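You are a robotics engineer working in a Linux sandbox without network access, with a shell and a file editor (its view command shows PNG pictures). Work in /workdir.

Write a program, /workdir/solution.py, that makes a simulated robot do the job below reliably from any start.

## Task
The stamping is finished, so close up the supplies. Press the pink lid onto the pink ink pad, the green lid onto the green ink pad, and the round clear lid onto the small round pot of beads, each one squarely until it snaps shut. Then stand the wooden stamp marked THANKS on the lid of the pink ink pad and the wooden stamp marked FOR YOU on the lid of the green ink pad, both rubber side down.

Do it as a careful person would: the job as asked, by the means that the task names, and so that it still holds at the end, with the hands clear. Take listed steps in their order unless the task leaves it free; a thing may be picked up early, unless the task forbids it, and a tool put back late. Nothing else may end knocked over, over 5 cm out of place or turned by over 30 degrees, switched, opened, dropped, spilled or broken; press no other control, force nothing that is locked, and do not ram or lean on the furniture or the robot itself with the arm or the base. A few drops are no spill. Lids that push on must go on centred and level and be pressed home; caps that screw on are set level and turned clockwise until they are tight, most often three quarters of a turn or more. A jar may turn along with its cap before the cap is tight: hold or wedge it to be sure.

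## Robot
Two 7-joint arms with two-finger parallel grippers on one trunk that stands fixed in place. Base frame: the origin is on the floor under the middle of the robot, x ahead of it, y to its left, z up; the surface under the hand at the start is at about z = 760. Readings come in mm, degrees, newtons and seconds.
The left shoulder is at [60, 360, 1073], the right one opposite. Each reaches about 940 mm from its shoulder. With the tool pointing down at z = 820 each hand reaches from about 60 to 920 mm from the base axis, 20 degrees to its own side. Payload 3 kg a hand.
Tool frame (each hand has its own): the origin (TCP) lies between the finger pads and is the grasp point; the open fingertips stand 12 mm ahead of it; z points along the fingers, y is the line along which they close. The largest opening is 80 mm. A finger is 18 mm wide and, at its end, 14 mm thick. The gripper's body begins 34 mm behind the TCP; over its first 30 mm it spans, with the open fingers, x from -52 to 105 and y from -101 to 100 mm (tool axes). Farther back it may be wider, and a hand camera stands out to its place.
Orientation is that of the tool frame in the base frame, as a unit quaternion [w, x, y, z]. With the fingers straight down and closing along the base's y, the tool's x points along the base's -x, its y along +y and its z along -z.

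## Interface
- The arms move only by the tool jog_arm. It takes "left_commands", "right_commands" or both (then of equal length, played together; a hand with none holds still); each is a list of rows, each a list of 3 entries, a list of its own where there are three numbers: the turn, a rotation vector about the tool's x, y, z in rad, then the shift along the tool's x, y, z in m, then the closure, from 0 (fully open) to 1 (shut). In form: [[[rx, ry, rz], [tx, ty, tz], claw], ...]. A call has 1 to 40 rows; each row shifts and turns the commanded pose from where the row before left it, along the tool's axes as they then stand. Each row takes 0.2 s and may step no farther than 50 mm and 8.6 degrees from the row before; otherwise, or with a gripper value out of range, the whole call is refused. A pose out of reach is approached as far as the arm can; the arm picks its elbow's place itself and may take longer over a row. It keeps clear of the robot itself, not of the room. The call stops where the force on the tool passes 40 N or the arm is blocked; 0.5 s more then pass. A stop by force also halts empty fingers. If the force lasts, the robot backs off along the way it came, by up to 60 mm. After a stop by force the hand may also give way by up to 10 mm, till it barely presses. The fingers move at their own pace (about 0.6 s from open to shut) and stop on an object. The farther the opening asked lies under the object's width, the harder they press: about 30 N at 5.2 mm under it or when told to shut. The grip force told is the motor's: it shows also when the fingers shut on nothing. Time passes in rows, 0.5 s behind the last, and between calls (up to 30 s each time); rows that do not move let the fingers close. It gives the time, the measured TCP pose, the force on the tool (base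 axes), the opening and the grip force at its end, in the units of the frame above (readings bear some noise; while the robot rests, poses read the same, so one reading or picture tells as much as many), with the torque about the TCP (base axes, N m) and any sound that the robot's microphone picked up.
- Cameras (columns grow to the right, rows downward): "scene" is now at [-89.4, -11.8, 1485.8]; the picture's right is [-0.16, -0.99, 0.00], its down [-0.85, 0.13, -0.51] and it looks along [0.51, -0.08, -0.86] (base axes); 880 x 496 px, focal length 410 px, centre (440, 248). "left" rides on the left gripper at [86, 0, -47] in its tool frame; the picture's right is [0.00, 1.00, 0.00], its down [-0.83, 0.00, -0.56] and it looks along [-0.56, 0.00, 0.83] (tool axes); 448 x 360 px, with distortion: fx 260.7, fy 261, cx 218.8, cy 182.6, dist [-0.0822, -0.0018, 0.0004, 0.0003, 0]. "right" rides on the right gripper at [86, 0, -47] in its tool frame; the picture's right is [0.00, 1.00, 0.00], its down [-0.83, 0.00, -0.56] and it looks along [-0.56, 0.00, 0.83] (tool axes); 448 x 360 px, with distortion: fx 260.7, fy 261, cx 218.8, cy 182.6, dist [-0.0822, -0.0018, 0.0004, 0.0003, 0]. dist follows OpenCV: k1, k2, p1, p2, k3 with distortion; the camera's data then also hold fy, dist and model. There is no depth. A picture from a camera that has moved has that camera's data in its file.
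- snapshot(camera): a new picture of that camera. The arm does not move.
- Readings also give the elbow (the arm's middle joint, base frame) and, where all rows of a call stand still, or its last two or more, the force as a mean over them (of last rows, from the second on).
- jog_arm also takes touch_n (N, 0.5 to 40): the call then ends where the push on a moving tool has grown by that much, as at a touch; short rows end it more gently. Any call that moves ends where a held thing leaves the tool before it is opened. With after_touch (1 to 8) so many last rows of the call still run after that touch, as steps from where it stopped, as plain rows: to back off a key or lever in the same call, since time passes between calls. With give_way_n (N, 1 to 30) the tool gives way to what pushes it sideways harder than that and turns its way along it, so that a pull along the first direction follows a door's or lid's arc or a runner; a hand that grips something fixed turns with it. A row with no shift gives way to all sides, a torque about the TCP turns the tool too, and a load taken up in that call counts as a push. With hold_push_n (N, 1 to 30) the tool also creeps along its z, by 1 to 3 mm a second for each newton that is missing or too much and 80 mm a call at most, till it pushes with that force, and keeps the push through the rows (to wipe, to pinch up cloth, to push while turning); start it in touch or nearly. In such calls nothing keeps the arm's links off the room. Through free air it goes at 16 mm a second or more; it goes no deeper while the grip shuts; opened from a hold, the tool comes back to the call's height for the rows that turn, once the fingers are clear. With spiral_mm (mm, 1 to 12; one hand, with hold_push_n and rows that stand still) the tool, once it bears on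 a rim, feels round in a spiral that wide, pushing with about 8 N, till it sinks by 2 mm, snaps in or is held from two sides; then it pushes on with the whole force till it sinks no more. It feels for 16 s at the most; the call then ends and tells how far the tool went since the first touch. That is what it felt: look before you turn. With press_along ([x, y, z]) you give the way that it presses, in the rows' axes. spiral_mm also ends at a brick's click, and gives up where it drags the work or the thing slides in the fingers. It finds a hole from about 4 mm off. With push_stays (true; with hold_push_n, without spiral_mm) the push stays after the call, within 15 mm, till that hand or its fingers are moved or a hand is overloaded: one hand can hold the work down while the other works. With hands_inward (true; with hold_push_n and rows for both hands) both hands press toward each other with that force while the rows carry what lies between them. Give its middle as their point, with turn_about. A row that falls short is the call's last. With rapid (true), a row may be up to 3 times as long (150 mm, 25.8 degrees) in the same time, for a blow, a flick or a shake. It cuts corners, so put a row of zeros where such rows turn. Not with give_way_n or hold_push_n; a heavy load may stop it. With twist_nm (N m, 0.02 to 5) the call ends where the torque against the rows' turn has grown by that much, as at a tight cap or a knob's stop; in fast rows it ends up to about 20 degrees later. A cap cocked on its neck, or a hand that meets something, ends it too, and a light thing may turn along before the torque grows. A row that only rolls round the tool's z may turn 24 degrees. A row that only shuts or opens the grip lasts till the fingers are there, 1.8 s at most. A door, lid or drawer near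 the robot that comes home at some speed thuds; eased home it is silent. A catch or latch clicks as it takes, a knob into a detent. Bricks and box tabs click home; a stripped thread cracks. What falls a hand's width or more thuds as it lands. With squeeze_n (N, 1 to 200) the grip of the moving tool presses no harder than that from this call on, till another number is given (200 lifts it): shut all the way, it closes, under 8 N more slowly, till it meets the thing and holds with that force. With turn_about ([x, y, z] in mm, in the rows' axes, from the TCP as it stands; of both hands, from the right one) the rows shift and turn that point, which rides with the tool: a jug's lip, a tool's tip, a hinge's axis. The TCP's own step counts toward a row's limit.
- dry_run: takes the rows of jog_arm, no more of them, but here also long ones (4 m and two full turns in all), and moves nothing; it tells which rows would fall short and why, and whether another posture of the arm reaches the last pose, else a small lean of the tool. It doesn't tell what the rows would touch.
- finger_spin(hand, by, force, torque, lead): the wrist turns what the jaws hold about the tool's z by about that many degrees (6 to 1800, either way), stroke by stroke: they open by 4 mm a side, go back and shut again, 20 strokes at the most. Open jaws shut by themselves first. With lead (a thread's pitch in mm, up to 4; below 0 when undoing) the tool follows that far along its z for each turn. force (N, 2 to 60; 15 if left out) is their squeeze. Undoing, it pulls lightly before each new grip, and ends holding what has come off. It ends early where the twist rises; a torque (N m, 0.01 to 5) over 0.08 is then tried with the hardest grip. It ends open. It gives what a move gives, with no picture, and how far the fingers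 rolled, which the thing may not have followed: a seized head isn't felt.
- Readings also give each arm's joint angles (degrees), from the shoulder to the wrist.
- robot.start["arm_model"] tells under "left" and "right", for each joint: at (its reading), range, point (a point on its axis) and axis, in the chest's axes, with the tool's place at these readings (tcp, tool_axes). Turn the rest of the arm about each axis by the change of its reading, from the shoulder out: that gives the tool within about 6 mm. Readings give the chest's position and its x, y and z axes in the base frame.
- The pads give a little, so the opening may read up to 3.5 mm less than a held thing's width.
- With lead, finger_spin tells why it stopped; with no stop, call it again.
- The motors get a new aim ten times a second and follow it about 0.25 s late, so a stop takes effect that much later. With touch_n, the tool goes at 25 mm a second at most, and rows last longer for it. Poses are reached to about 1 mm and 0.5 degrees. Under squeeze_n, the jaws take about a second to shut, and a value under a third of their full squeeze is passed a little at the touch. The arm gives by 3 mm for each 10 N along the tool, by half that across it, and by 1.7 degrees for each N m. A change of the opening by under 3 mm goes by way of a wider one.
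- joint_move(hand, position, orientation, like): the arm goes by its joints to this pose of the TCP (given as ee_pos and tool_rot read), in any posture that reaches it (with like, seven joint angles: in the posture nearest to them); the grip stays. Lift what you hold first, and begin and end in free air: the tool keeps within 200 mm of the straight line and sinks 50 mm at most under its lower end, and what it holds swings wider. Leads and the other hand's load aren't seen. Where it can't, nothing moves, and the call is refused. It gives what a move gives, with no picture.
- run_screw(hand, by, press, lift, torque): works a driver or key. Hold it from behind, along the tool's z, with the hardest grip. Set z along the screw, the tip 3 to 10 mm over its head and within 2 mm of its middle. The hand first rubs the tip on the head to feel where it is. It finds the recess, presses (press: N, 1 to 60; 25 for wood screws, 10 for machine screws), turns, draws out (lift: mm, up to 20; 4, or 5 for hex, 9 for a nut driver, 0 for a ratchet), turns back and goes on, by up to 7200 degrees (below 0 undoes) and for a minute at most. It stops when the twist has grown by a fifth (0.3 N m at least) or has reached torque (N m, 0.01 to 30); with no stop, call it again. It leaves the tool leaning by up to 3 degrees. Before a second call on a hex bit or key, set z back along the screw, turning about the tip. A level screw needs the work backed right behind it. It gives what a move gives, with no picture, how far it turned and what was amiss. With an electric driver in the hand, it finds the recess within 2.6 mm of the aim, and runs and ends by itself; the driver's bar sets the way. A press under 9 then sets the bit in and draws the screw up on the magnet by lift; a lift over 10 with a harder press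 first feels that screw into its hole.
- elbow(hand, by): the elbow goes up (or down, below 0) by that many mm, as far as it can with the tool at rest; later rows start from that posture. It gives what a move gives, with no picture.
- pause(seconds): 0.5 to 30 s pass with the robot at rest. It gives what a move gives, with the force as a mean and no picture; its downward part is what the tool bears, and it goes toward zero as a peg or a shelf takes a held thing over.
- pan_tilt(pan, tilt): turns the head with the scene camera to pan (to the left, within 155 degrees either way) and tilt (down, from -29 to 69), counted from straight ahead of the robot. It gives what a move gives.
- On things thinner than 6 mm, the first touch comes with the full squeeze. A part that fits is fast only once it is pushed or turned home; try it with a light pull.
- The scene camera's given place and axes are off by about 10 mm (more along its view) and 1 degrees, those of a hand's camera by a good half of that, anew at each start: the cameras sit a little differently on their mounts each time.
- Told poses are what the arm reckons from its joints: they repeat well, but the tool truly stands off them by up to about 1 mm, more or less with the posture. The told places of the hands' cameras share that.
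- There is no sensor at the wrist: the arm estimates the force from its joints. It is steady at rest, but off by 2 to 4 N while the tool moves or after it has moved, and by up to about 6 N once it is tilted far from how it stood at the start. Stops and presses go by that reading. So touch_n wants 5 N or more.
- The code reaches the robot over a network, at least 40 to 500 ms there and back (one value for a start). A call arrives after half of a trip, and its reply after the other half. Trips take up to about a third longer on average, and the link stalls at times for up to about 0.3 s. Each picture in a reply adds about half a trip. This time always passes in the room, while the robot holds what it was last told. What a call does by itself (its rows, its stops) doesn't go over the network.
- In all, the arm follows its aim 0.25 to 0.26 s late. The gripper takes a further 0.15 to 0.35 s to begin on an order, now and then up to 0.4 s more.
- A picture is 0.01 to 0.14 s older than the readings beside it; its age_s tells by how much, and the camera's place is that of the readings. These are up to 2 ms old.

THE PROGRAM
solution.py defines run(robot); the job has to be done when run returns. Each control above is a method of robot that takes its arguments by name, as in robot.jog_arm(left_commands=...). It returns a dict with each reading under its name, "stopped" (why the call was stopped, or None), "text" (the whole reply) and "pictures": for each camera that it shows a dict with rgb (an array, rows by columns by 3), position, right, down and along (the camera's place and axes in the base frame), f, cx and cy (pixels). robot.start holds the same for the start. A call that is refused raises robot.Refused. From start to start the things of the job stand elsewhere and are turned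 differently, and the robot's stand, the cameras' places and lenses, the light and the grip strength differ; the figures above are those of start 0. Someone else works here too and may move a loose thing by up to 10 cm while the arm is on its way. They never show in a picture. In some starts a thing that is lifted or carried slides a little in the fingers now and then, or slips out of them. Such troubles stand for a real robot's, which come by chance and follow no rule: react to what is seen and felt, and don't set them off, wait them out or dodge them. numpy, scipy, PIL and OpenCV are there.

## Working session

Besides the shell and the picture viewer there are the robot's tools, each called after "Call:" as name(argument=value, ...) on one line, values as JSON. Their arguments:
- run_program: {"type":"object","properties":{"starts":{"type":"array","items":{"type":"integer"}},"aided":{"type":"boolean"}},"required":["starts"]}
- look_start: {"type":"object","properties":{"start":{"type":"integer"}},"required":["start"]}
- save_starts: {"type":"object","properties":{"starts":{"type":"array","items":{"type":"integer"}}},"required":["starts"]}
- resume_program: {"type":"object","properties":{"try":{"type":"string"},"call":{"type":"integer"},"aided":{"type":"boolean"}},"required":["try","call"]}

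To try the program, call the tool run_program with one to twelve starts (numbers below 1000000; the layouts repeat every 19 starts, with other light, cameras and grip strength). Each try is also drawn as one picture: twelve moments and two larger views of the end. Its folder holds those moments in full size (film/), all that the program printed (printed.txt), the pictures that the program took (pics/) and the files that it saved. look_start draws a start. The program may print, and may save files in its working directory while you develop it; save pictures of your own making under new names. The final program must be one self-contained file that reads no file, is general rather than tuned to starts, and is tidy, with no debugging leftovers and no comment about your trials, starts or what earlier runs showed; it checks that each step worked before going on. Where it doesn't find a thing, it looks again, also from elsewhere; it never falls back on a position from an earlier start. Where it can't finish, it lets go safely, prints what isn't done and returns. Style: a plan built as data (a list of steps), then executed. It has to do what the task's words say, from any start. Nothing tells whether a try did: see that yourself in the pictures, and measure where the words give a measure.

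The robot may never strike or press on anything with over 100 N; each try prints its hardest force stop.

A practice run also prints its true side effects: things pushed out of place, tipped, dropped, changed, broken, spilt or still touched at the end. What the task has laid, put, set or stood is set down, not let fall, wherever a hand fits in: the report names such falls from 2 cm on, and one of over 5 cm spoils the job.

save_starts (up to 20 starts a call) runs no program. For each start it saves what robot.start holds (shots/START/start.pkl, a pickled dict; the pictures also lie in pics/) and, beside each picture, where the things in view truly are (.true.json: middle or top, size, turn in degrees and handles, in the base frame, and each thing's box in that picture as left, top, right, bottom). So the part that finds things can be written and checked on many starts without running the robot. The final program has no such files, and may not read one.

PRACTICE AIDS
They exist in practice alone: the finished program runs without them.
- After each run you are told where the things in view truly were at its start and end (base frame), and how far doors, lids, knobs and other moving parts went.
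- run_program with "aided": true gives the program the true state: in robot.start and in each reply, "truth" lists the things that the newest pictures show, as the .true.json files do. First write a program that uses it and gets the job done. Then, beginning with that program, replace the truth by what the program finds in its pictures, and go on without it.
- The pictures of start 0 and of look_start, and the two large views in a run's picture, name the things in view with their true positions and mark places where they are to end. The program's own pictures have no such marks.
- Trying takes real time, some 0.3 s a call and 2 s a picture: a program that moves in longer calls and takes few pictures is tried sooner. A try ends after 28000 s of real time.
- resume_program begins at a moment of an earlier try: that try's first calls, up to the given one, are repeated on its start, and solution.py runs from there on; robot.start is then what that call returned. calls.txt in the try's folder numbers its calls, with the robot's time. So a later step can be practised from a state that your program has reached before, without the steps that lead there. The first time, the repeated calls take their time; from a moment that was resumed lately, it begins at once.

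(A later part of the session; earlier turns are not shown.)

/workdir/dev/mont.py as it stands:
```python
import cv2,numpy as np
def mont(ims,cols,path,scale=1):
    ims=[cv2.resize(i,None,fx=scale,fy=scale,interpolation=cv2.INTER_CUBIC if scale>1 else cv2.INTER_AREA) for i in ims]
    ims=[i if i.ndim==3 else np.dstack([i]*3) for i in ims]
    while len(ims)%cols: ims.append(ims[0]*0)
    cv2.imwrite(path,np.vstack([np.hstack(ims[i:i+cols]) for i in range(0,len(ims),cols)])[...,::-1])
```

```bash
cd /workdir; d=$(ls -d runs/* | tail -1); cat $d/printed.txt | sed "s/'right joints allow[^']*'//; s/'left joints allow[^']*'//"; python3 -c "
import sys;sys.path.insert(0,'dev')
from mont import *
import pickle
L=pickle.load(open('$d/log.pkl','rb'))
ims=[r['pictures'][c]['rgb'] for t,c,r,s in L if t]
mont(ims,4,'pics/a.png',1)"
```

```text
move right [480 100 830] err [-0.2  0.3 -1. ] [-0.08  0.08 -0.  ] F [0.0, 0.0, -0.2] w 80.0 None t 3.2 []
a [479.8, 100.3, 829.0] [0.001, 0.707, -0.707, 0.0] F [0.0, 0.0, -0.2] T [0.08, -0.08, -0.04] w 80.0 0.1 None ["right joints allow a turn about the tool's z of: [190.0, -200.0]"] 3.2 ["right joints allow a turn about the tool's z of"]
   cam [479.5  14.1 876.5] [-1.0e+00 -4.0e-04  1.7e-03] [-0.0017  0.5641 -0.8257] []
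pause [480.1, 99.5, 829.3] [0.0, -0.707, 0.707, 0.001] F [-0.1, -0.1, -0.3] T [0.05, -0.1, -0.09] w 80.0 0.1 None [] 4.6 ['left_mean force', 'right_mean force']
   cam [479.6  13.9 876.7] [-1.0e+00  8.0e-04  1.6e-03] [-0.0009  0.5646 -0.8254] []
pause [480.1, 99.5, 829.2] [0.0, -0.707, 0.707, 0.001] F [-0.1, -0.2, -0.3] T [0.05, -0.09, -0.09] w 80.0 0.0 None [] 5.9 ['left_mean force', 'right_mean force']
   cam [479.5  13.9 876.6] [-1.0e+00  8.0e-04  1.6e-03] [-0.0009  0.5646 -0.8254] []
zero [480.1, 99.5, 829.2] [0.0, -0.707, 0.707, 0.001] F [0.0, -0.1, -0.4] T [0.04, -0.09, -0.08] w 80.0 0.1 None ["right joints allow a turn about the tool's z of: [190.0, -200.0]"] 7.0 ['left_mean force', 'right_mean force', "right joints allow a turn about the tool's z of"]
   cam [479.5  13.9 876.6] [-1.0e+00  7.0e-04  1.6e-03] [-0.001   0.5646 -0.8253] []
zero [480.1, 99.5, 829.3] [0.0, -0.707, 0.707, 0.001] F [0.1, -0.1, -0.4] T [0.05, -0.08, -0.09] w 80.0 0.0 None ["right joints allow a turn about the tool's z of: [190.0, -200.0]"] 8.1 ['left_mean force', 'right_mean force', "right joints allow a turn about the tool's z of"]
   cam [479.6  13.8 876.6] [-1.0e+00  8.0e-04  1.6e-03] [-0.0009  0.5646 -0.8254] []
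zero [480.1, 99.5, 829.2] [0.0, -0.707, 0.707, 0.001] F [0.1, -0.1, -0.3] T [0.04, -0.07, -0.1] w 80.0 0.0 None ["right joints allow a turn about the tool's z of: [190.0, -200.0]"] 9.2 ['left_mean force', 'right_mean force', "right joints allow a turn about the tool's z of"]
   cam [479.6  13.8 876.6] [-1.0e+00  8.0e-04  1.6e-03] [-0.0009  0.5646 -0.8254] []
0.3 [480.1, 99.5, 829.2] [0.0, -0.707, 0.707, 0.001] F [0.1, 0.0, -0.3] T [0.03, -0.06, -0.09] w 80.0 0.0 None ["right joints allow a turn about the tool's z of: [190.0, -200.0]"] 10.2 ["right joints allow a turn about the tool's z of"]
   cam [479.5  13.9 876.6] [-1.0e+00  7.0e-04  1.6e-03] [-0.001   0.5646 -0.8254] []
0.3 [480.1, 99.5, 829.2] [0.0, -0.707, 0.707, 0.001] F [0.1, 0.0, -0.3] T [0.04, -0.06, -0.1] w 80.0 0.1 None ["right joints allow a turn about the tool's z of: [190.0, -200.0]"] 11.3 ["right joints allow a turn about the tool's z of"]
   cam [479.5  13.9 876.6] [-1.0e+00  7.0e-04  1.6e-03] [-0.001   0.5646 -0.8253] []
0.3 [480.1, 99.5, 829.2] [0.0, -0.707, 0.707, 0.001] F [0.1, 0.1, -0.3] T [0.03, -0.06, -0.11] w 80.0 0.1 None ["right joints allow a turn about the tool's z of: [190.0, -200.0]"] 12.3 ["right joints allow a turn about the tool's z of"]
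   cam [479.6  13.8 876.6] [-1.0e+00  8.0e-04  1.6e-03] [-0.0009  0.5646 -0.8254] []
0.3 [480.1, 99.5, 829.2] [0.0, -0.707, 0.707, 0.001] F [0.0, 0.0, -0.3] T [0.04, -0.08, -0.12] w 80.0 0.0 None ["right joints allow a turn about the tool's z of: [190.0, -200.0]"] 13.4 ["right joints allow a turn about the tool's z of"]
   cam [479.6  13.8 876.6] [-1.0e+00  8.0e-04  1.6e-03] [-0.0009  0.5646 -0.8254] []
move right [480 100 830] err [ 0.1 -0.4  0.2] [-0.08 -0.08 -0.  ] F [0.4, 0.1, -0.8] w 80.0 None t 14.5 []
   cam [479.4  13.8 877.6] [-1.0e+00  6.0e-04  1.8e-03] [-0.0011  0.5645 -0.8255] []
move right [480 100 830] err [ 0.1 -0.4  0.1] [-0.08 -0.08 -0.  ] F [0.4, 0.1, -0.6] w 80.0 None t 15.6 []
   cam [479.4  13.9 877.6] [-1.0e+00  5.0e-04  1.7e-03] [-0.0011  0.5645 -0.8255] []
move right [480 100 830] err [ 0.3  0.5 -0.1] [0.4  0.08 0.08] F [0.3, -0.3, -0.7] w 80.0 None t 16.6 []
   cam [479.3  14.8 877.6] [-1.e+00  9.e-04 -7.e-03] [ 0.0062  0.5637 -0.826 ] []
move right [480 100 830] err [-0.3 -0.4  0. ] [-0.08 -0.08 -0.  ] F [0.2, 0.4, -0.3] w 80.0 None t 17.7 []
move right [480 100 790] err [ 0.1 -0.1  0. ] [-0.16  0.   -0.  ] F [-0.8, 0.3, -0.7] w 80.0 None t 18.7 []
move right [480 100 770] err [ 0.2 -0.6  2.3] [-0.16  0.   -0.  ] F [-0.2, 1.5, -1.3] w 80.0 stopped in row 7 (right hand): the force on the tool changed by as much as was asked; the commanded pose now lies on the row's line, as far along as the tool got t 21.1 []
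touch [480.2, 99.4, 772.3] [0.001, 0.707, -0.707, -0.001] F [-0.2, 1.5, -1.3] T [-0.1, 0.0, 0.01] w 80.0 0.0 stopped in row 7 (right hand): the force on the tool changed by as much as was asked; the commanded pose now lies on the row's line, as far along as the tool got ["right joints allow a turn about the tool's z of: [190.0, -200.0]", "stopped in row 7 (right hand): the force on the tool changed by as much as was asked; the commanded pose now lies on the row's line, as far along as the tool got"] 21.1 ["right joints allow a turn about the tool's z of", 'stopped in row 7 (right hand)']
move right [480 100 773] err [-0.6  0.6 -0.8] [-0.08 -0.08 -0.  ] F [0.5, 1.2, -1.2] w 80.0 None t 22.1 []
   cam [479.1  14.7 820. ] [-1.0e+00  6.0e-04  1.4e-03] [-8.000e-04  5.648e-01 -8.253e-01] [('ink pad', [621.0, -133.0, 767.0], 100.0, 0, [760.0, 774.0]), ('ink pad', [557.0, -291.0, 767.0], -139.0, 0, [760.0, 774.0]), ('bead pot', [577.0, 336.0, 773.0], -51.0, 0, [760.0, 786.0]), ('ink pad lid', [480.0, 100.0, 764.0], -90.0, 0, [760.0, 768.0]), ('ink pad lid', [480.0, -60.0, 764.0], -90.0, 0, [760.0, 768.0]), ('bead pot lid', [477.0, 250.0, 763.0], -90.0, 0, [760.0, 767.0])]
grip [479.9, 100.9, 773.4] [0.0, 0.707, -0.707, 0.005] F [0.2, -0.8, 3.4] T [-0.03, 0.08, 0.03] w 59.5 29.8 None ["right joints allow a turn about the tool's z of: [190.0, -200.0]"] 24.1 ['left_mean force', 'right_mean force', "right joints allow a turn about the tool's z of"]
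   cam [479.2  15.3 821.6] [-1.0e+00 -3.0e-04 -6.2e-03] [ 0.005   0.5576 -0.8301] [('ink pad', [621.0, -133.0, 767.0], 100.0, 0, [760.0, 774.0]), ('ink pad', [557.0, -291.0, 767.0], -139.0, 0, [760.0, 774.0]), ('bead pot', [577.0, 336.0, 773.0], -51.0, 0, [760.0, 786.0]), ('ink pad lid', [480.0, 100.0, 764.0], -90.0, 0, [760.0, 768.0]), ('ink pad lid', [480.0, -60.0, 764.0], -90.0, 0, [760.0, 768.0]), ('bead pot lid', [477.0, 250.0, 763.0], -90.0, 0, [760.0, 767.0])]
move right [480 100 830] err [ 0.1 -0.8 -1.4] [-0.16  0.   -0.  ] F [-0.7, 0.5, -2.0] w 59.5 None t 25.3 []
   cam [479.6  13.5 876.7] [-1.e+00 -7.e-04  3.e-03] [-0.0028  0.5652 -0.8249] [('ink pad', [621.0, -133.0, 767.0], 100.0, 0, [760.0, 774.0]), ('ink pad', [557.0, -291.0, 767.0], -139.0, 0, [760.0, 774.0]), ('bead pot', [577.0, 336.0, 773.0], -51.0, 0, [760.0, 786.0]), ('ink pad lid', [480.0, 98.0, 820.0], -90.0, 1, [815.0, 824.0]), ('ink pad lid', [480.0, -60.0, 764.0], -90.0, 0, [760.0, 768.0]), ('bead pot lid', [477.0, 250.0, 763.0], -90.0, 0, [760.0, 767.0])]
move right [ 621 -133  850] err [0.  0.4 0.2] [-0.    0.    0.18] F [0.0, 0.9, -1.1] w 59.5 None t 27.6 []
   cam [ 635.4 -217.9  897.9] [-0.9853 -0.1709 -0.0019] [-0.0947  0.5554 -0.8262] [('ink pad', [621.0, -133.0, 767.0], 100.0, 0, [760.0, 774.0]), ('ink pad', [557.0, -291.0, 767.0], -139.0, 0, [760.0, 774.0]), ('bead pot', [577.0, 336.0, 773.0], -51.0, 0, [760.0, 786.0]), ('ink pad lid', [621.0, -135.0, 841.0], -80.0, 0, [836.0, 845.0]), ('ink pad lid', [480.0, -60.0, 764.0], -90.0, 0, [760.0, 768.0]), ('bead pot lid', [477.0, 250.0, 763.0], -90.0, 0, [760.0, 767.0])]
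move right [ 621 -133  790] err [ 0.4  0.2 -0.8] [-0.16 -0.01 -0.3 ] F [0.0, 0.4, -1.2] w 59.5 None t 29.0 []
move right [ 621 -133  790] err [-0.3  0.5  1.1] [-0.09  0.07  0.34] F [-0.5, -0.2, -1.1] w 59.5 None t 30.0 []
   cam [ 635.  -217.1  838.7] [-9.856e-01 -1.690e-01  5.000e-04] [-0.0957  0.5558 -0.8259] [('ink pad', [621.0, -133.0, 767.0], 100.0, 0, [760.0, 774.0]), ('ink pad', [557.0, -291.0, 767.0], -139.0, 0, [760.0, 774.0]), ('bead pot', [577.0, 336.0, 773.0], -51.0, 0, [760.0, 786.0]), ('ink pad lid', [621.0, -134.0, 781.0], -80.0, 0, [777.0, 786.0]), ('ink pad lid', [480.0, -60.0, 764.0], -90.0, 0, [760.0, 768.0]), ('bead pot lid', [477.0, 250.0, 763.0], -90.0, 0, [760.0, 767.0])]
move right [ 621 -133  775] err [0.2 0.1 9.4] [ 0.09 -0.07 -0.14] F [-0.7, -0.6, -0.8] w 59.5 stopped in row 12 (right hand): the force on the tool changed by as much as was asked; the commanded pose now lies on the row's line, as far along as the tool got t 33.3 []
touch [621.2, -132.9, 784.4] [-0.001, 0.767, -0.642, 0.0] F [-0.7, -0.6, -0.8] T [0.14, 0.06, 0.03] w 59.5 30.3 stopped in row 12 (right hand): the force on the tool changed by as much as was asked; the commanded pose now lies on the row's line, as far along as the tool got ["right joints allow a turn about the tool's z of: [230.0, -170.0]", "stopped in row 12 (right hand): the force on the tool changed by as much as was asked; the commanded pose now lies on the row's line, as far along as the tool got"] 33.3 ["right joints allow a turn about the tool's z of", 'stopped in row 12 (right hand)']
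   cam [ 635.7 -217.3  831.9] [-0.9845 -0.1753 -0.0017] [-0.0975  0.5558 -0.8256] [('ink pad', [621.0, -134.0, 767.0], 100.0, 0, [760.0, 774.0]), ('ink pad', [557.0, -291.0, 767.0], -139.0, 0, [760.0, 774.0]), ('bead pot', [577.0, 336.0, 773.0], -51.0, 0, [760.0, 786.0]), ('ink pad lid', [621.0, -134.0, 775.0], -80.0, 0, [770.0, 779.0]), ('ink pad lid', [480.0, -60.0, 764.0], -90.0, 0, [760.0, 768.0]), ('bead pot lid', [477.0, 250.0, 763.0], -90.0, 0, [760.0, 767.0])]
push10 [621.6, -132.7, 782.6] [0.0, 0.766, -0.643, 0.001] F [-2.5, -1.5, 10.3] T [0.0, 0.13, 0.02] w 59.5 30.2 None ["right joints allow a turn about the tool's z of: [230.0, -170.0]", 'heard: snap'] 35.2 ['left_mean force', 'right_mean force', "right joints allow a turn about the tool's z of", 'heard']
push15 [621.9, -132.7, 782.6] [0.0, 0.766, -0.643, 0.001] F [-2.9, -0.2, 14.4] T [0.01, 0.2, 0.02] w 59.5 30.4 None ["right joints allow a turn about the tool's z of: [230.0, -170.0]"] 36.9 ['left_mean force', 'right_mean force', "right joints allow a turn about the tool's z of"]
push20 [622.3, -132.5, 782.8] [-0.001, 0.767, -0.642, 0.001] F [-3.8, -0.8, 18.2] T [0.02, 0.29, 0.02] w 59.5 29.9 None ["right joints allow a turn about the tool's z of: [230.0, -170.0]"] 38.5 ['left_mean force', 'right_mean force', "right joints allow a turn about the tool's z of"]
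push30 [623.2, -132.2, 781.6] [-0.003, 0.767, -0.642, 0.002] F [-6.0, -2.5, 28.4] T [0.08, 0.24, 0.01] w 59.2 29.9 None ["right joints allow a turn about the tool's z of: [230.0, -170.0]"] 40.1 ['left_mean force', 'right_mean force', "right joints allow a turn about the tool's z of"]
   cam [ 637.6 -216.7  829. ] [-0.9846 -0.1745 -0.0074] [-0.0927  0.5579 -0.8247] [('ink pad', [624.0, -133.0, 767.0], 100.0, 0, [760.0, 774.0]), ('ink pad', [557.0, -291.0, 767.0], -139.0, 0, [760.0, 774.0]), ('bead pot', [577.0, 336.0, 773.0], -51.0, 0, [760.0, 786.0]), ('ink pad lid', [624.0, -133.0, 773.0], -80.0, 0, [769.0, 777.0]), ('ink pad lid', [480.0, -60.0, 764.0], -90.0, 0, [760.0, 768.0]), ('bead pot lid', [477.0, 250.0, 763.0], -90.0, 0, [760.0, 767.0])]
open [623.5, -132.5, 781.6] [-0.003, 0.766, -0.643, 0.001] F [-0.1, 0.1, -1.7] T [0.18, 0.06, -0.01] w 80.0 0.1 None ["right joints allow a turn about the tool's z of: [230.0, -170.0]"] 42.5 ['left_mean force', 'right_mean force', "right joints allow a turn about the tool's z of"]
move right [ 621 -133  850] err [ -2.9  -1.1 -15.4] [-0.13 -0.34 -0.14] F [0.8, 0.6, -0.8] w 80.0 None t 43.5 []
   cam [ 632.5 -218.8  882.3] [-9.846e-01 -1.748e-01  4.000e-04] [-0.0996  0.5592 -0.823 ] [('ink pad', [614.0, -135.0, 767.0], 100.0, 0, [760.0, 774.0]), ('ink pad', [557.0, -291.0, 767.0], -139.0, 0, [760.0, 774.0]), ('bead pot', [577.0, 336.0, 773.0], -51.0, 0, [760.0, 786.0]), ('ink pad lid', [614.0, -135.0, 773.0], -80.0, 0, [769.0, 777.0]), ('ink pad lid', [480.0, -60.0, 764.0], -90.0, 0, [760.0, 768.0]), ('bead pot lid', [477.0, 250.0, 763.0], -90.0, 0, [760.0, 767.0])]
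move right [480 -60 830] err [ 0.2 -0.2 -0.7] [0.4  0.24 0.08] F [-0.7, 0.7, 0.0] w 80.0 None t 45.2 []
move right [480 -60 790] err [-0.3  0.8  0.2] [-0.32  0.16  0.08] F [-0.8, -0.1, 0.9] w 80.0 None t 46.0 []
move right [480 -60 770] err [0.7 0.4 2.2] [ 0.16 -0.32 -0.32] F [-0.5, 1.1, 2.4] w 80.0 None t 48.2 []
touch [480.7, -59.6, 772.2] [-0.003, 0.709, -0.705, -0.001] F [-0.5, 1.1, 2.4] T [0.02, 0.17, -0.08] w 80.0 0.1 None ["right joints allow a turn about the tool's z of: [220.0, -200.0]"] 48.2 ["right joints allow a turn about the tool's z of"]
move right [480 -60 773] err [ 0.2  0.4 -0.9] [ 0.    0.16 -0.16] F [-0.2, 0.8, 2.6] w 80.0 None t 49.1 []
   cam [ 480.2 -145.3  819.8] [-1.0e+00 -3.8e-03  1.0e-04] [-0.0022  0.5629 -0.8266] [('ink pad', [614.0, -135.0, 767.0], 100.0, 0, [760.0, 774.0]), ('ink pad', [557.0, -291.0, 767.0], -139.0, 0, [760.0, 774.0]), ('bead pot', [577.0, 336.0, 773.0], -51.0, 0, [760.0, 786.0]), ('ink pad lid', [614.0, -135.0, 773.0], -80.0, 0, [769.0, 777.0]), ('ink pad lid', [480.0, -60.0, 764.0], -90.0, 0, [760.0, 768.0]), ('bead pot lid', [477.0, 250.0, 763.0], -90.0, 0, [760.0, 767.0])]
grip [479.4, -60.1, 772.3] [0.003, 0.707, -0.707, 0.002] F [-0.7, 0.5, 3.0] T [-0.06, 0.01, -0.07] w 59.2 30.1 None ["right joints allow a turn about the tool's z of: [220.0, -200.0]"] 51.2 ['left_mean force', 'right_mean force', "right joints allow a turn about the tool's z of"]
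   cam [ 479.  -145.6  820.7] [-1.e+00  3.e-04 -7.e-04] [ 8.000e-04  5.576e-01 -8.301e-01] [('ink pad', [614.0, -135.0, 767.0], 100.0, 0, [760.0, 774.0]), ('ink pad', [557.0, -291.0, 767.0], -139.0, 0, [760.0, 774.0]), ('bead pot', [577.0, 336.0, 773.0], -51.0, 0, [760.0, 786.0]), ('ink pad lid', [614.0, -135.0, 773.0], -80.0, 0, [769.0, 777.0]), ('ink pad lid', [480.0, -60.0, 764.0], -90.0, 0, [760.0, 768.0]), ('bead pot lid', [477.0, 250.0, 763.0], -90.0, 0, [760.0, 767.0])]
move right [480 -60 830] err [-0.1 -1.8 -1.7] [-0.32  0.    0.08] F [-0.7, -0.5, -1.7] w 59.2 None t 52.5 []
   cam [ 479.7 -147.2  876.2] [-1.      0.0015  0.0044] [-0.0029  0.5642 -0.8257] [('ink pad', [614.0, -135.0, 767.0], 100.0, 0, [760.0, 774.0]), ('ink pad', [557.0, -291.0, 767.0], -139.0, 0, [760.0, 774.0]), ('bead pot', [577.0, 336.0, 773.0], -51.0, 0, [760.0, 786.0]), ('ink pad lid', [614.0, -135.0, 773.0], -80.0, 0, [769.0, 777.0]), ('ink pad lid', [480.0, -61.0, 820.0], -90.0, 1, [816.0, 825.0]), ('bead pot lid', [477.0, 250.0, 763.0], -90.0, 0, [760.0, 767.0])]
move right [ 557 -291  850] err [-0.1  0.9 -0.1] [ 0.3  -0.13 -0.11] F [-1.1, 0.6, -0.8] w 59.2 None t 54.8 []
   cam [ 491.3 -346.3  897.6] [-0.6577  0.7532 -0.0042] [ 0.4287  0.3699 -0.8242] [('ink pad', [614.0, -135.0, 767.0], 100.0, 0, [760.0, 774.0]), ('ink pad', [557.0, -291.0, 767.0], -139.0, 0, [760.0, 774.0]), ('bead pot', [577.0, 336.0, 773.0], -51.0, 0, [760.0, 786.0]), ('ink pad lid', [614.0, -135.0, 773.0], -80.0, 0, [769.0, 777.0]), ('ink pad lid', [557.0, -290.0, 842.0], -139.0, 1, [837.0, 847.0]), ('bead pot lid', [477.0, 250.0, 763.0], -90.0, 0, [760.0, 767.0])]
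move right [ 557 -291  790] err [-0.2  0.4  0.3] [-0.35 -0.38 -0.11] F [0.4, 0.6, -1.3] w 59.2 None t 56.2 []
move right [ 557 -291  790] err [-0.2  0.1  0. ] [0.   0.   0.29] F [0.2, 0.5, -1.6] w 59.2 None t 57.1 []
   cam [ 491.5 -346.6  837.8] [-0.6514  0.7588  0.0011] [ 0.4264  0.3673 -0.8266] [('ink pad', [614.0, -135.0, 767.0], 100.0, 0, [760.0, 774.0]), ('ink pad', [557.0, -291.0, 767.0], -139.0, 0, [760.0, 774.0]), ('bead pot', [577.0, 336.0, 773.0], -51.0, 0, [760.0, 786.0]), ('ink pad lid', [614.0, -135.0, 773.0], -80.0, 0, [769.0, 777.0]), ('ink pad lid', [557.0, -291.0, 782.0], -139.0, 0, [777.0, 786.0]), ('bead pot lid', [477.0, 250.0, 763.0], -90.0, 0, [760.0, 767.0])]
move right [ 557 -291  775] err [0.3 0.5 7.9] [0.13 0.29 0.04] F [-0.9, 0.0, -0.3] w 59.2 stopped in row 13 (right hand): the force on the tool changed by as much as was asked; the commanded pose now lies on the row's line, as far along as the tool got t 60.5 []
touch [557.3, -290.5, 782.9] [-0.002, -0.35, 0.937, -0.002] F [-0.9, 0.0, -0.3] T [-0.07, -0.11, -0.04] w 59.2 30.0 stopped in row 13 (right hand): the force on the tool changed by as much as was asked; the commanded pose now lies on the row's line, as far along as the tool got ["right joints allow a turn about the tool's z of: [190.0, -220.0]", "stopped in row 13 (right hand): the force on the tool changed by as much as was asked; the commanded pose now lies on the row's line, as far along as the tool got"] 60.5 ["right joints allow a turn about the tool's z of", 'stopped in row 13 (right hand)']
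   cam [ 492.5 -346.5  830.8] [-6.553e-01  7.554e-01 -2.000e-04] [ 0.4225  0.3664 -0.829 ] [('ink pad', [614.0, -135.0, 767.0], 100.0, 0, [760.0, 774.0]), ('ink pad', [557.0, -291.0, 767.0], -138.0, 0, [760.0, 774.0]), ('bead pot', [577.0, 336.0, 773.0], -51.0, 0, [760.0, 786.0]), ('ink pad lid', [614.0, -135.0, 773.0], -80.0, 0, [769.0, 777.0]), ('ink pad lid', [558.0, -290.0, 774.0], -139.0, 0, [770.0, 779.0]), ('bead pot lid', [477.0, 250.0, 763.0], -90.0, 0, [760.0, 767.0])]
push10 [558.2, -290.6, 782.4] [-0.001, -0.349, 0.937, -0.001] F [-3.0, -0.7, 9.8] T [-0.04, -0.08, 0.0] w 59.2 29.8 None ["right joints allow a turn about the tool's z of: [190.0, -220.0]"] 62.3 ['left_mean force', 'right_mean force', "right joints allow a turn about the tool's z of"]
push15 [558.1, -290.8, 781.4] [-0.002, -0.35, 0.937, -0.002] F [-2.9, -1.0, 14.3] T [-0.07, 0.15, 0.02] w 59.2 30.4 None ["right joints allow a turn about the tool's z of: [190.0, -220.0]", 'heard: snap'] 64.0 ['left_mean force', 'right_mean force', "right joints allow a turn about the tool's z of", 'heard']
push20 [558.5, -290.7, 781.4] [-0.001, -0.35, 0.937, -0.001] F [-4.3, 0.6, 19.0] T [-0.08, 0.19, -0.01] w 59.2 30.1 None ["right joints allow a turn about the tool's z of: [190.0, -220.0]"] 65.7 ['left_mean force', 'right_mean force', "right joints allow a turn about the tool's z of"]
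push30 [559.1, -290.7, 781.3] [0.002, -0.35, 0.937, -0.001] F [-6.3, -0.2, 30.4] T [-0.07, 0.26, 0.01] w 59.2 29.8 None ["right joints allow a turn about the tool's z of: [190.0, -220.0]"] 67.3 ['left_mean force', 'right_mean force', "right joints allow a turn about the tool's z of"]
   cam [ 494.  -346.7  828.8] [-0.6556  0.7551 -0.0014] [ 0.427   0.3692 -0.8254] [('ink pad', [614.0, -135.0, 767.0], 100.0, 0, [760.0, 774.0]), ('ink pad', [559.0, -291.0, 767.0], -138.0, 0, [760.0, 774.0]), ('bead pot', [577.0, 336.0, 773.0], -51.0, 0, [760.0, 786.0]), ('ink pad lid', [614.0, -135.0, 773.0], -80.0, 0, [769.0, 777.0]), ('ink pad lid', [559.0, -291.0, 773.0], -139.0, 0, [769.0, 777.0]), ('bead pot lid', [477.0, 250.0, 763.0], -90.0, 0, [760.0, 767.0])]
open [559.8, -290.6, 781.5] [0.001, -0.35, 0.937, -0.001] F [-0.2, 0.5, -1.2] T [-0.04, 0.05, -0.04] w 80.0 0.1 None ["right joints allow a turn about the tool's z of: [190.0, -220.0]"] 69.8 ['left_mean force', 'right_mean force', "right joints allow a turn about the tool's z of"]
move right [ 557 -291  850] err [ -2.   -0.8 -14.9] [-0.15  0.07  0.14] F [-0.6, -0.7, -0.6] w 80.0 None t 70.8 []
   cam [ 489.7 -347.7  883.9] [-0.6546  0.7559  0.0046] [ 0.4224  0.3708 -0.8271] [('ink pad', [614.0, -135.0, 767.0], 100.0, 0, [760.0, 774.0]), ('ink pad', [560.0, -291.0, 767.0], -138.0, 0, [760.0, 774.0]), ('bead pot', [577.0, 336.0, 773.0], -51.0, 0, [760.0, 786.0]), ('ink pad lid', [614.0, -135.0, 773.0], -80.0, 0, [769.0, 777.0]), ('ink pad lid', [560.0, -291.0, 773.0], -139.0, 0, [769.0, 777.0]), ('bead pot lid', [477.0, 250.0, 763.0], -90.0, 0, [760.0, 767.0])]
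move right [ 500 -330  980] err [-0.8  0.8  0.8] [ 0.23  0.23 -0.11] F [0.2, 0.6, -1.9] w 80.0 None t 73.0 []
move left [479.5 250.  830. ] err [0.1 1.  0.5] [ 0.11 -0.23  0.  ] F [0.7, 0.1, 1.2] w 80.0 None t 75.3 []
move left [479.5 250.  790. ] err [ 0.1 -0.2 -0.2] [0. 0. 0.] F [-0.6, 0.4, 0.4] w 80.0 None t 76.3 []
move left [479.5 250.  770. ] err [ 0.2 -0.6  2.2] [0.   0.   0.11] F [1.5, -1.7, 1.2] w 80.0 stopped in row 7 (left hand): the force on the tool changed by as much as was asked; the commanded pose now lies on the row's line, as far along as the tool got t 78.6 []
touch [479.7, 249.4, 772.2] [0.0, 0.001, 1.0, 0.0] F [1.5, -1.7, 1.2] T [0.16, 0.19, 0.15] w 80.0 0.0 stopped in row 7 (left hand): the force on the tool changed by as much as was asked; the commanded pose now lies on the row's line, as far along as the tool got ["left joints allow a turn about the tool's z of: [270.0, -150.0]", "stopped in row 7 (left hand): the force on the tool changed by as much as was asked; the commanded pose now lies on the row's line, as far along as the tool got"] 78.6 ["left joints allow a turn about the tool's z of", 'stopped in row 7 (left hand)']
move left [479.5 250.  773. ] err [-0.4  0.2 -0.3] [0. 0. 0.] F [0.7, -0.8, 1.3] w 80.0 None t 79.5 []
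   cam [392.1 250.7 820.8] [8.0e-04 1.0e+00 1.5e-03] [ 5.625e-01  8.000e-04 -8.268e-01] [('ink pad', [614.0, -135.0, 767.0], 100.0, 0, [760.0, 774.0]), ('ink pad', [560.0, -291.0, 767.0], -138.0, 0, [760.0, 774.0]), ('bead pot', [577.0, 336.0, 773.0], -51.0, 0, [760.0, 786.0]), ('ink pad lid', [614.0, -135.0, 773.0], -80.0, 0, [769.0, 777.0]), ('ink pad lid', [560.0, -291.0, 773.0], -139.0, 0, [769.0, 777.0]), ('bead pot lid', [477.0, 250.0, 763.0], -90.0, 0, [760.0, 767.0])]
grip [479.0, 250.2, 772.8] [0.0, 0.001, 1.0, 0.0] F [0.6, -0.5, 1.2] T [0.03, 0.01, 0.1] w 61.5 29.7 None ["left joints allow a turn about the tool's z of: [270.0, -150.0]"] 81.5 ['left_mean force', 'right_mean force', "left joints allow a turn about the tool's z of"]
   cam [392.1 250.7 820.7] [0.001  1.     0.0015] [ 5.624e-01  7.000e-04 -8.268e-01] [('ink pad', [614.0, -135.0, 767.0], 100.0, 0, [760.0, 774.0]), ('ink pad', [560.0, -291.0, 767.0], -138.0, 0, [760.0, 774.0]), ('bead pot', [577.0, 336.0, 773.0], -51.0, 0, [760.0, 786.0]), ('ink pad lid', [614.0, -135.0, 773.0], -80.0, 0, [769.0, 777.0]), ('ink pad lid', [560.0, -291.0, 773.0], -139.0, 0, [769.0, 777.0]), ('bead pot lid', [477.0, 250.0, 764.0], -90.0, 0, [760.0, 767.0])]
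move left [479.5 250.  830. ] err [0.1 0.4 0. ] [0.   0.   0.11] F [1.2, -0.8, -0.4] w 61.5 None t 82.8 []
   cam [392.5 250.7 878.2] [6.0e-04 1.0e+00 1.7e-03] [ 0.5623  0.001  -0.8269] [('ink pad', [614.0, -135.0, 767.0], 100.0, 0, [760.0, 774.0]), ('ink pad', [560.0, -291.0, 767.0], -138.0, 0, [760.0, 774.0]), ('bead pot', [577.0, 336.0, 773.0], -51.0, 0, [760.0, 786.0]), ('ink pad lid', [614.0, -135.0, 773.0], -80.0, 0, [769.0, 777.0]), ('ink pad lid', [560.0, -291.0, 773.0], -139.0, 0, [769.0, 777.0]), ('bead pot lid', [478.0, 250.0, 821.0], -90.0, 0, [818.0, 825.0])]
move left [577 336 850] err [-0.3 -0.1  0.2] [-0.23  0.   -0.34] F [1.0, -0.9, 0.1] w 61.5 None t 84.5 []
   cam [489.6 335.6 898. ] [-0.0054  1.      0.0055] [ 0.5628  0.0075 -0.8265] [('ink pad', [614.0, -135.0, 767.0], 100.0, 0, [760.0, 774.0]), ('ink pad', [560.0, -291.0, 767.0], -138.0, 0, [760.0, 774.0]), ('bead pot', [577.0, 336.0, 773.0], -51.0, 0, [760.0, 786.0]), ('ink pad lid', [614.0, -135.0, 773.0], -80.0, 0, [769.0, 777.0]), ('ink pad lid', [560.0, -291.0, 773.0], -139.0, 0, [769.0, 777.0]), ('bead pot lid', [575.0, 336.0, 841.0], -90.0, 0, [837.0, 844.0])]
move left [577 336 803] err [ 0.2 -0.3  0. ] [0.34 0.23 0.23] F [1.3, 0.9, 2.1] w 61.5 None t 85.7 []
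move left [577 336 803] err [-0.1 -0.1 -0.1] [-0.23  0.23 -0.34] F [1.2, 0.5, 1.1] w 61.5 None t 86.6 []
   cam [490.1 335.8 850.9] [-0.0047  1.      0.0052] [ 0.5599  0.0069 -0.8286] [('ink pad', [614.0, -135.0, 767.0], 100.0, 0, [760.0, 774.0]), ('ink pad', [560.0, -291.0, 767.0], -138.0, 0, [760.0, 774.0]), ('bead pot', [577.0, 336.0, 773.0], -51.0, 0, [760.0, 786.0]), ('ink pad lid', [614.0, -135.0, 773.0], -80.0, 0, [769.0, 777.0]), ('ink pad lid', [560.0, -291.0, 773.0], -139.0, 0, [769.0, 777.0]), ('bead pot lid', [575.0, 336.0, 794.0], -90.0, 0, [790.0, 798.0])]
move left [577 336 788] err [ 0.5 -0.1  6.5] [-0.11 -0.57 -0.34] F [1.6, 0.3, 1.2] w 61.5 stopped in row 12 (left hand): the force on the tool changed by as much as was asked; the commanded pose now lies on the row's line, as far along as the tool got t 89.8 []
touch [577.5, 335.9, 794.5] [0.005, -0.003, 1.0, 0.001] F [1.6, 0.3, 1.2] T [-0.19, 0.2, 0.11] w 61.5 30.0 stopped in row 12 (left hand): the force on the tool changed by as much as was asked; the commanded pose now lies on the row's line, as far along as the tool got ["left joints allow a turn about the tool's z of: [250.0, -160.0]", "stopped in row 12 (left hand): the force on the tool changed by as much as was asked; the commanded pose now lies on the row's line, as far along as the tool got"] 89.8 ["left joints allow a turn about the tool's z of", 'stopped in row 12 (left hand)']
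   cam [490.  335.7 841.7] [-0.005   1.      0.0037] [ 0.5713  0.0058 -0.8207] [('ink pad', [614.0, -135.0, 767.0], 100.0, 0, [760.0, 774.0]), ('ink pad', [560.0, -291.0, 767.0], -138.0, 0, [760.0, 774.0]), ('bead pot', [578.0, 336.0, 773.0], -52.0, 0, [760.0, 786.0]), ('ink pad lid', [614.0, -135.0, 773.0], -80.0, 0, [769.0, 777.0]), ('ink pad lid', [560.0, -291.0, 773.0], -139.0, 0, [769.0, 777.0]), ('bead pot lid', [576.0, 336.0, 786.0], -90.0, 1, [782.0, 790.0])]
push10 [578.0, 335.9, 794.0] [0.003, 0.002, 1.0, 0.002] F [0.3, -0.4, 8.9] T [-0.02, 0.05, 0.12] w 61.5 30.1 None ["left joints allow a turn about the tool's z of: [250.0, -160.0]"] 91.7 ['left_mean force', 'right_mean force', "left joints allow a turn about the tool's z of"]
push15 [577.9, 335.9, 793.3] [0.004, 0.002, 1.0, 0.002] F [-0.5, -0.7, 14.6] T [0.0, 0.14, 0.04] w 61.5 30.3 None ["left joints allow a turn about the tool's z of: [250.0, -160.0]", 'heard: snap'] 93.4 ['left_mean force', 'right_mean force', "left joints allow a turn about the tool's z of", 'heard']
push20 [578.6, 335.6, 793.1] [0.004, 0.002, 1.0, 0.002] F [-1.7, 0.2, 19.1] T [-0.06, 0.09, -0.01] w 61.5 30.1 None ["left joints allow a turn about the tool's z of: [250.0, -160.0]"] 95.0 ['left_mean force', 'right_mean force', "left joints allow a turn about the tool's z of"]
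push30 [579.4, 335.8, 792.0] [0.006, 0.002, 1.0, 0.001] F [-2.3, 0.0, 28.3] T [0.0, 0.18, 0.0] w 61.5 29.4 None ["left joints allow a turn about the tool's z of: [250.0, -160.0]"] 96.7 ['left_mean force', 'right_mean force', "left joints allow a turn about the tool's z of"]
   cam [491.9 336.1 838.7] [0.0028 1.     0.0042] [ 0.573   0.0017 -0.8195] [('ink pad', [614.0, -135.0, 767.0], 100.0, 0, [760.0, 774.0]), ('ink pad', [560.0, -291.0, 767.0], -138.0, 0, [760.0, 774.0]), ('bead pot', [580.0, 336.0, 773.0], -52.0, 0, [760.0, 786.0]), ('ink pad lid', [614.0, -135.0, 773.0], -80.0, 0, [769.0, 777.0]), ('ink pad lid', [560.0, -291.0, 773.0], -139.0, 0, [769.0, 777.0]), ('bead pot lid', [577.0, 336.0, 784.0], -90.0, 0, [781.0, 788.0])]
open [579.5, 335.7, 792.3] [0.006, 0.001, 1.0, 0.001] F [0.6, -0.8, 0.6] T [0.05, 0.22, 0.01] w 79.5 0.1 None ["left joints allow a turn about the tool's z of: [250.0, -160.0]"] 99.1 ['left_mean force', 'right_mean force', "left joints allow a turn about the tool's z of"]
move left [577 336 850] err [ -2.4   0.7 -14.2] [0.23 0.34 0.23] F [1.7, 0.4, -0.2] w 79.5 None t 100.1 []
   cam [487.9 337.4 884.8] [ 0.0028  1.     -0.0025] [ 0.5593 -0.0035 -0.8289] [('ink pad', [614.0, -135.0, 767.0], 100.0, 0, [760.0, 774.0]), ('ink pad', [560.0, -291.0, 767.0], -138.0, 0, [760.0, 774.0]), ('bead pot', [580.0, 328.0, 773.0], -52.0, 0, [760.0, 786.0]), ('ink pad lid', [614.0, -135.0, 773.0], -80.0, 0, [769.0, 777.0]), ('ink pad lid', [560.0, -291.0, 773.0], -139.0, 0, [769.0, 777.0]), ('bead pot lid', [577.0, 328.0, 784.0], -90.0, 0, [781.0, 788.0])]
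```

View /workdir/pics/a.png

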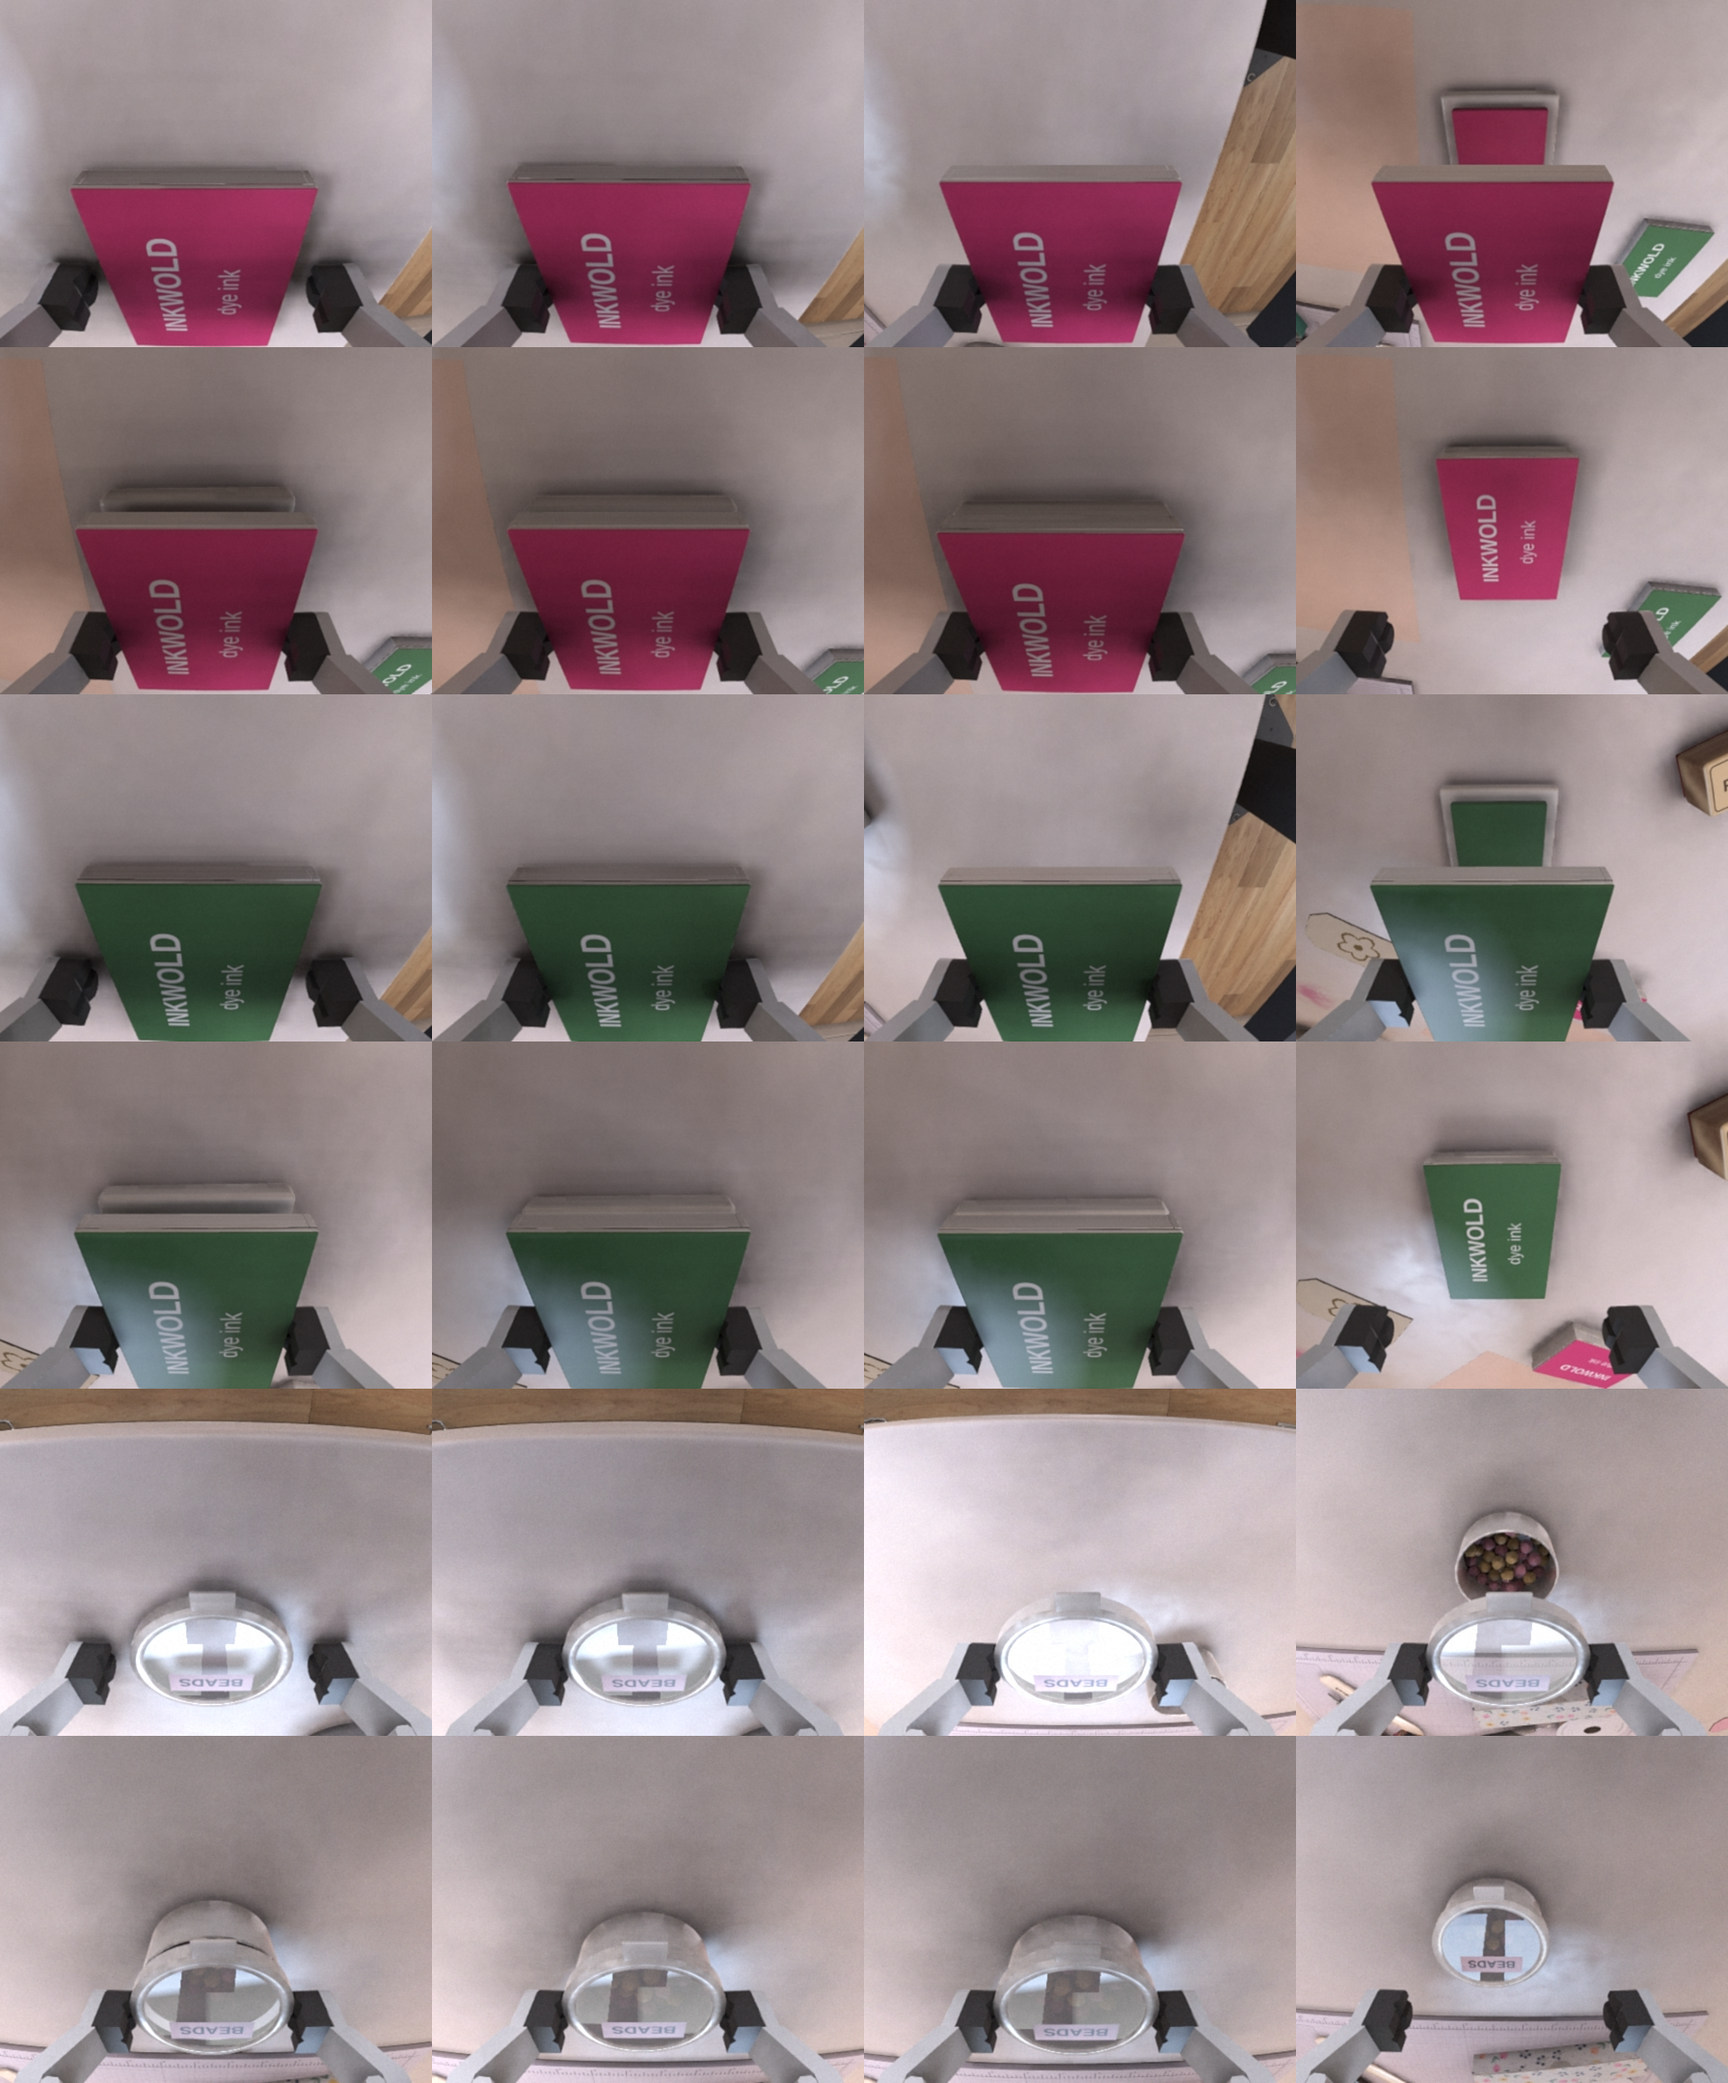

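```bash
cd /workdir; cat > dev/lib1.py <<'EOF'
import numpy as np, pickle
from scipy.spatial.transform import Rotation as Rot
def down(yaw,pitch=0,roll=0):
    return Rot.from_euler('z',yaw,degrees=True)*Rot.from_quat([0,1,0,0])*Rot.from_euler('yx',[pitch,roll],degrees=True)
class Rig:
    def __init__(s,robot):
        s.robot=robot; s.last=robot.start; s.claw={'left':0.,'right':0.}; s.log=[]
        s.cmd={h:s.pose(h) for h in s.claw}
    def pose(s,h):
        w,x,y,z=s.last[h+'_tool_rot']
        return np.array(s.last[h+'_ee_pos']),Rot.from_quat([x,y,z,w])
    def rows(s,h,p,R,step=40,turn=8,still=0):
        p0,R0=s.cmd[h]; p=np.array(p,float)
        rv=(R0.inv()*R).as_rotvec()
        n=max(1,int(np.ceil(max(np.linalg.norm(p-p0)/step,np.degrees(np.linalg.norm(rv))/turn))))
        rows=[]
        for i in range(n):
            Ri=R0*Rot.from_rotvec(rv*i/n)
            rows.append([(rv/n).tolist(),(Ri.inv().apply((p-p0)/n)/1000).tolist(),s.claw[h]])
        return rows+[[[0,0,0],[0,0,0],s.claw[h]]]*still
    def jog(s,h,rows,**k):
        s.last=s.robot.jog_arm(**{h+'_commands':rows},**k); return s.last
    def move(s,h,p,R,step=40,turn=8,still=0,v=0,**k):
        s.jog(h,s.rows(h,p,R,step,turn,still),**k)
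        p1,R1=s.pose(h); p=np.array(p,float)
        if v or np.linalg.norm(p1-p)>2: print('move',h,np.round(p,1),'at',p1,np.round(np.degrees((R.inv()*R1).as_rotvec()),1),'F',s.last[h+'_force'],'w',s.last[h+'_width'],(s.last['stopped'] or '')[:20],s.last.get('heard'))
        if s.last['stopped']: p[2]=p1[2]
        s.cmd[h]=(p,R)
        return s.last
    def grip(s,h,c,**k):
        s.claw[h]=c; return s.jog(h,[[[0,0,0],[0,0,0],c]],**k)
    def snap(s,cam,tag=''):
        r=s.robot.snapshot(camera=cam)
        s.log.append((tag,cam,r,{k:v for k,v in s.last.items() if k!='pictures'}))
        return r
    def save(s):
        pickle.dump(s.log,open('log.pkl','wb'))
EOF
cat dev/lib1.py - > solution.py <<'EOF'
def run(robot):
    g=Rig(robot)
    def near(b): return [(o['name'],o['centre'],o['yaw'],o['tilt']) for o in g.last['truth'] if np.hypot(o['centre'][0]-b[0],o['centre'][1]-b[1])<40 ] 
    r=robot.dry_run(right_commands=g.rows('right',[664,289,800],down(0))); print({k:v for k,v in r.items() if k!='truth'})
    r=robot.dry_run(right_commands=g.rows('right',[564,-289,800],down(0))); print({k:v for k,v in r.items() if k!='truth'})
    r=robot.dry_run(right_commands=g.rows('right',[564,-289,800],down(-170))); print({k:v for k,v in r.items() if k!='truth'})
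    g.move('left',[450,500,980],down(0))
    for h,a,ya,b,yb,zz,d,nm in [('right',(480,100),90,(621,-133),100,792,(1,0,0),'ink pad'),('right',(480,-60),90,(557,-291),41,792,(0,1,0),'ink pad'),('left',(480,250),0,(577,336),0,803,(0,1,0),'bead pot')]:
        if h=='left': g.move('right',[500,-330,980],down(0))
        g.move(h,[*a,830],down(ya))
        g.move(h,[*a,780],down(ya))
        g.move(h,[*a,773],down(ya))
        g.grip(h,1,squeeze_n=30)
        g.move(h,[*a,830],down(ya))
        g.move(h,[*b,830],down(yb))
        for off in (7,5,4,3,2,1,0):
            b=[o['centre'][:2] for o in g.last['truth'] if 'centre' in o and o['name']==nm and np.hypot(o['centre'][0]-b[0],o['centre'][1]-b[1])<40][0]
            c=np.array(b)+down(yb).apply(d)[:2]*off
            g.move(h,[*c,zz],down(yb)); print('off',off,near(b))
            r=g.move(h,[*c,zz-16],down(yb),step=1.5,touch_n=6,v=1); print(near(b))
            if r.get('heard'): break
            r=g.move(h,[*c,zz-24],down(yb),step=1.5,touch_n=20,v=1); print(near(b))
            if r.get('heard'): break
            g.move(h,[*c,zz],down(yb))
        g.grip(h,0);print('open',near(b))
        g.move(h,[*c,850],down(yb),v=1);print('up',near(b))
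EOF
```

```text
(no output)
```

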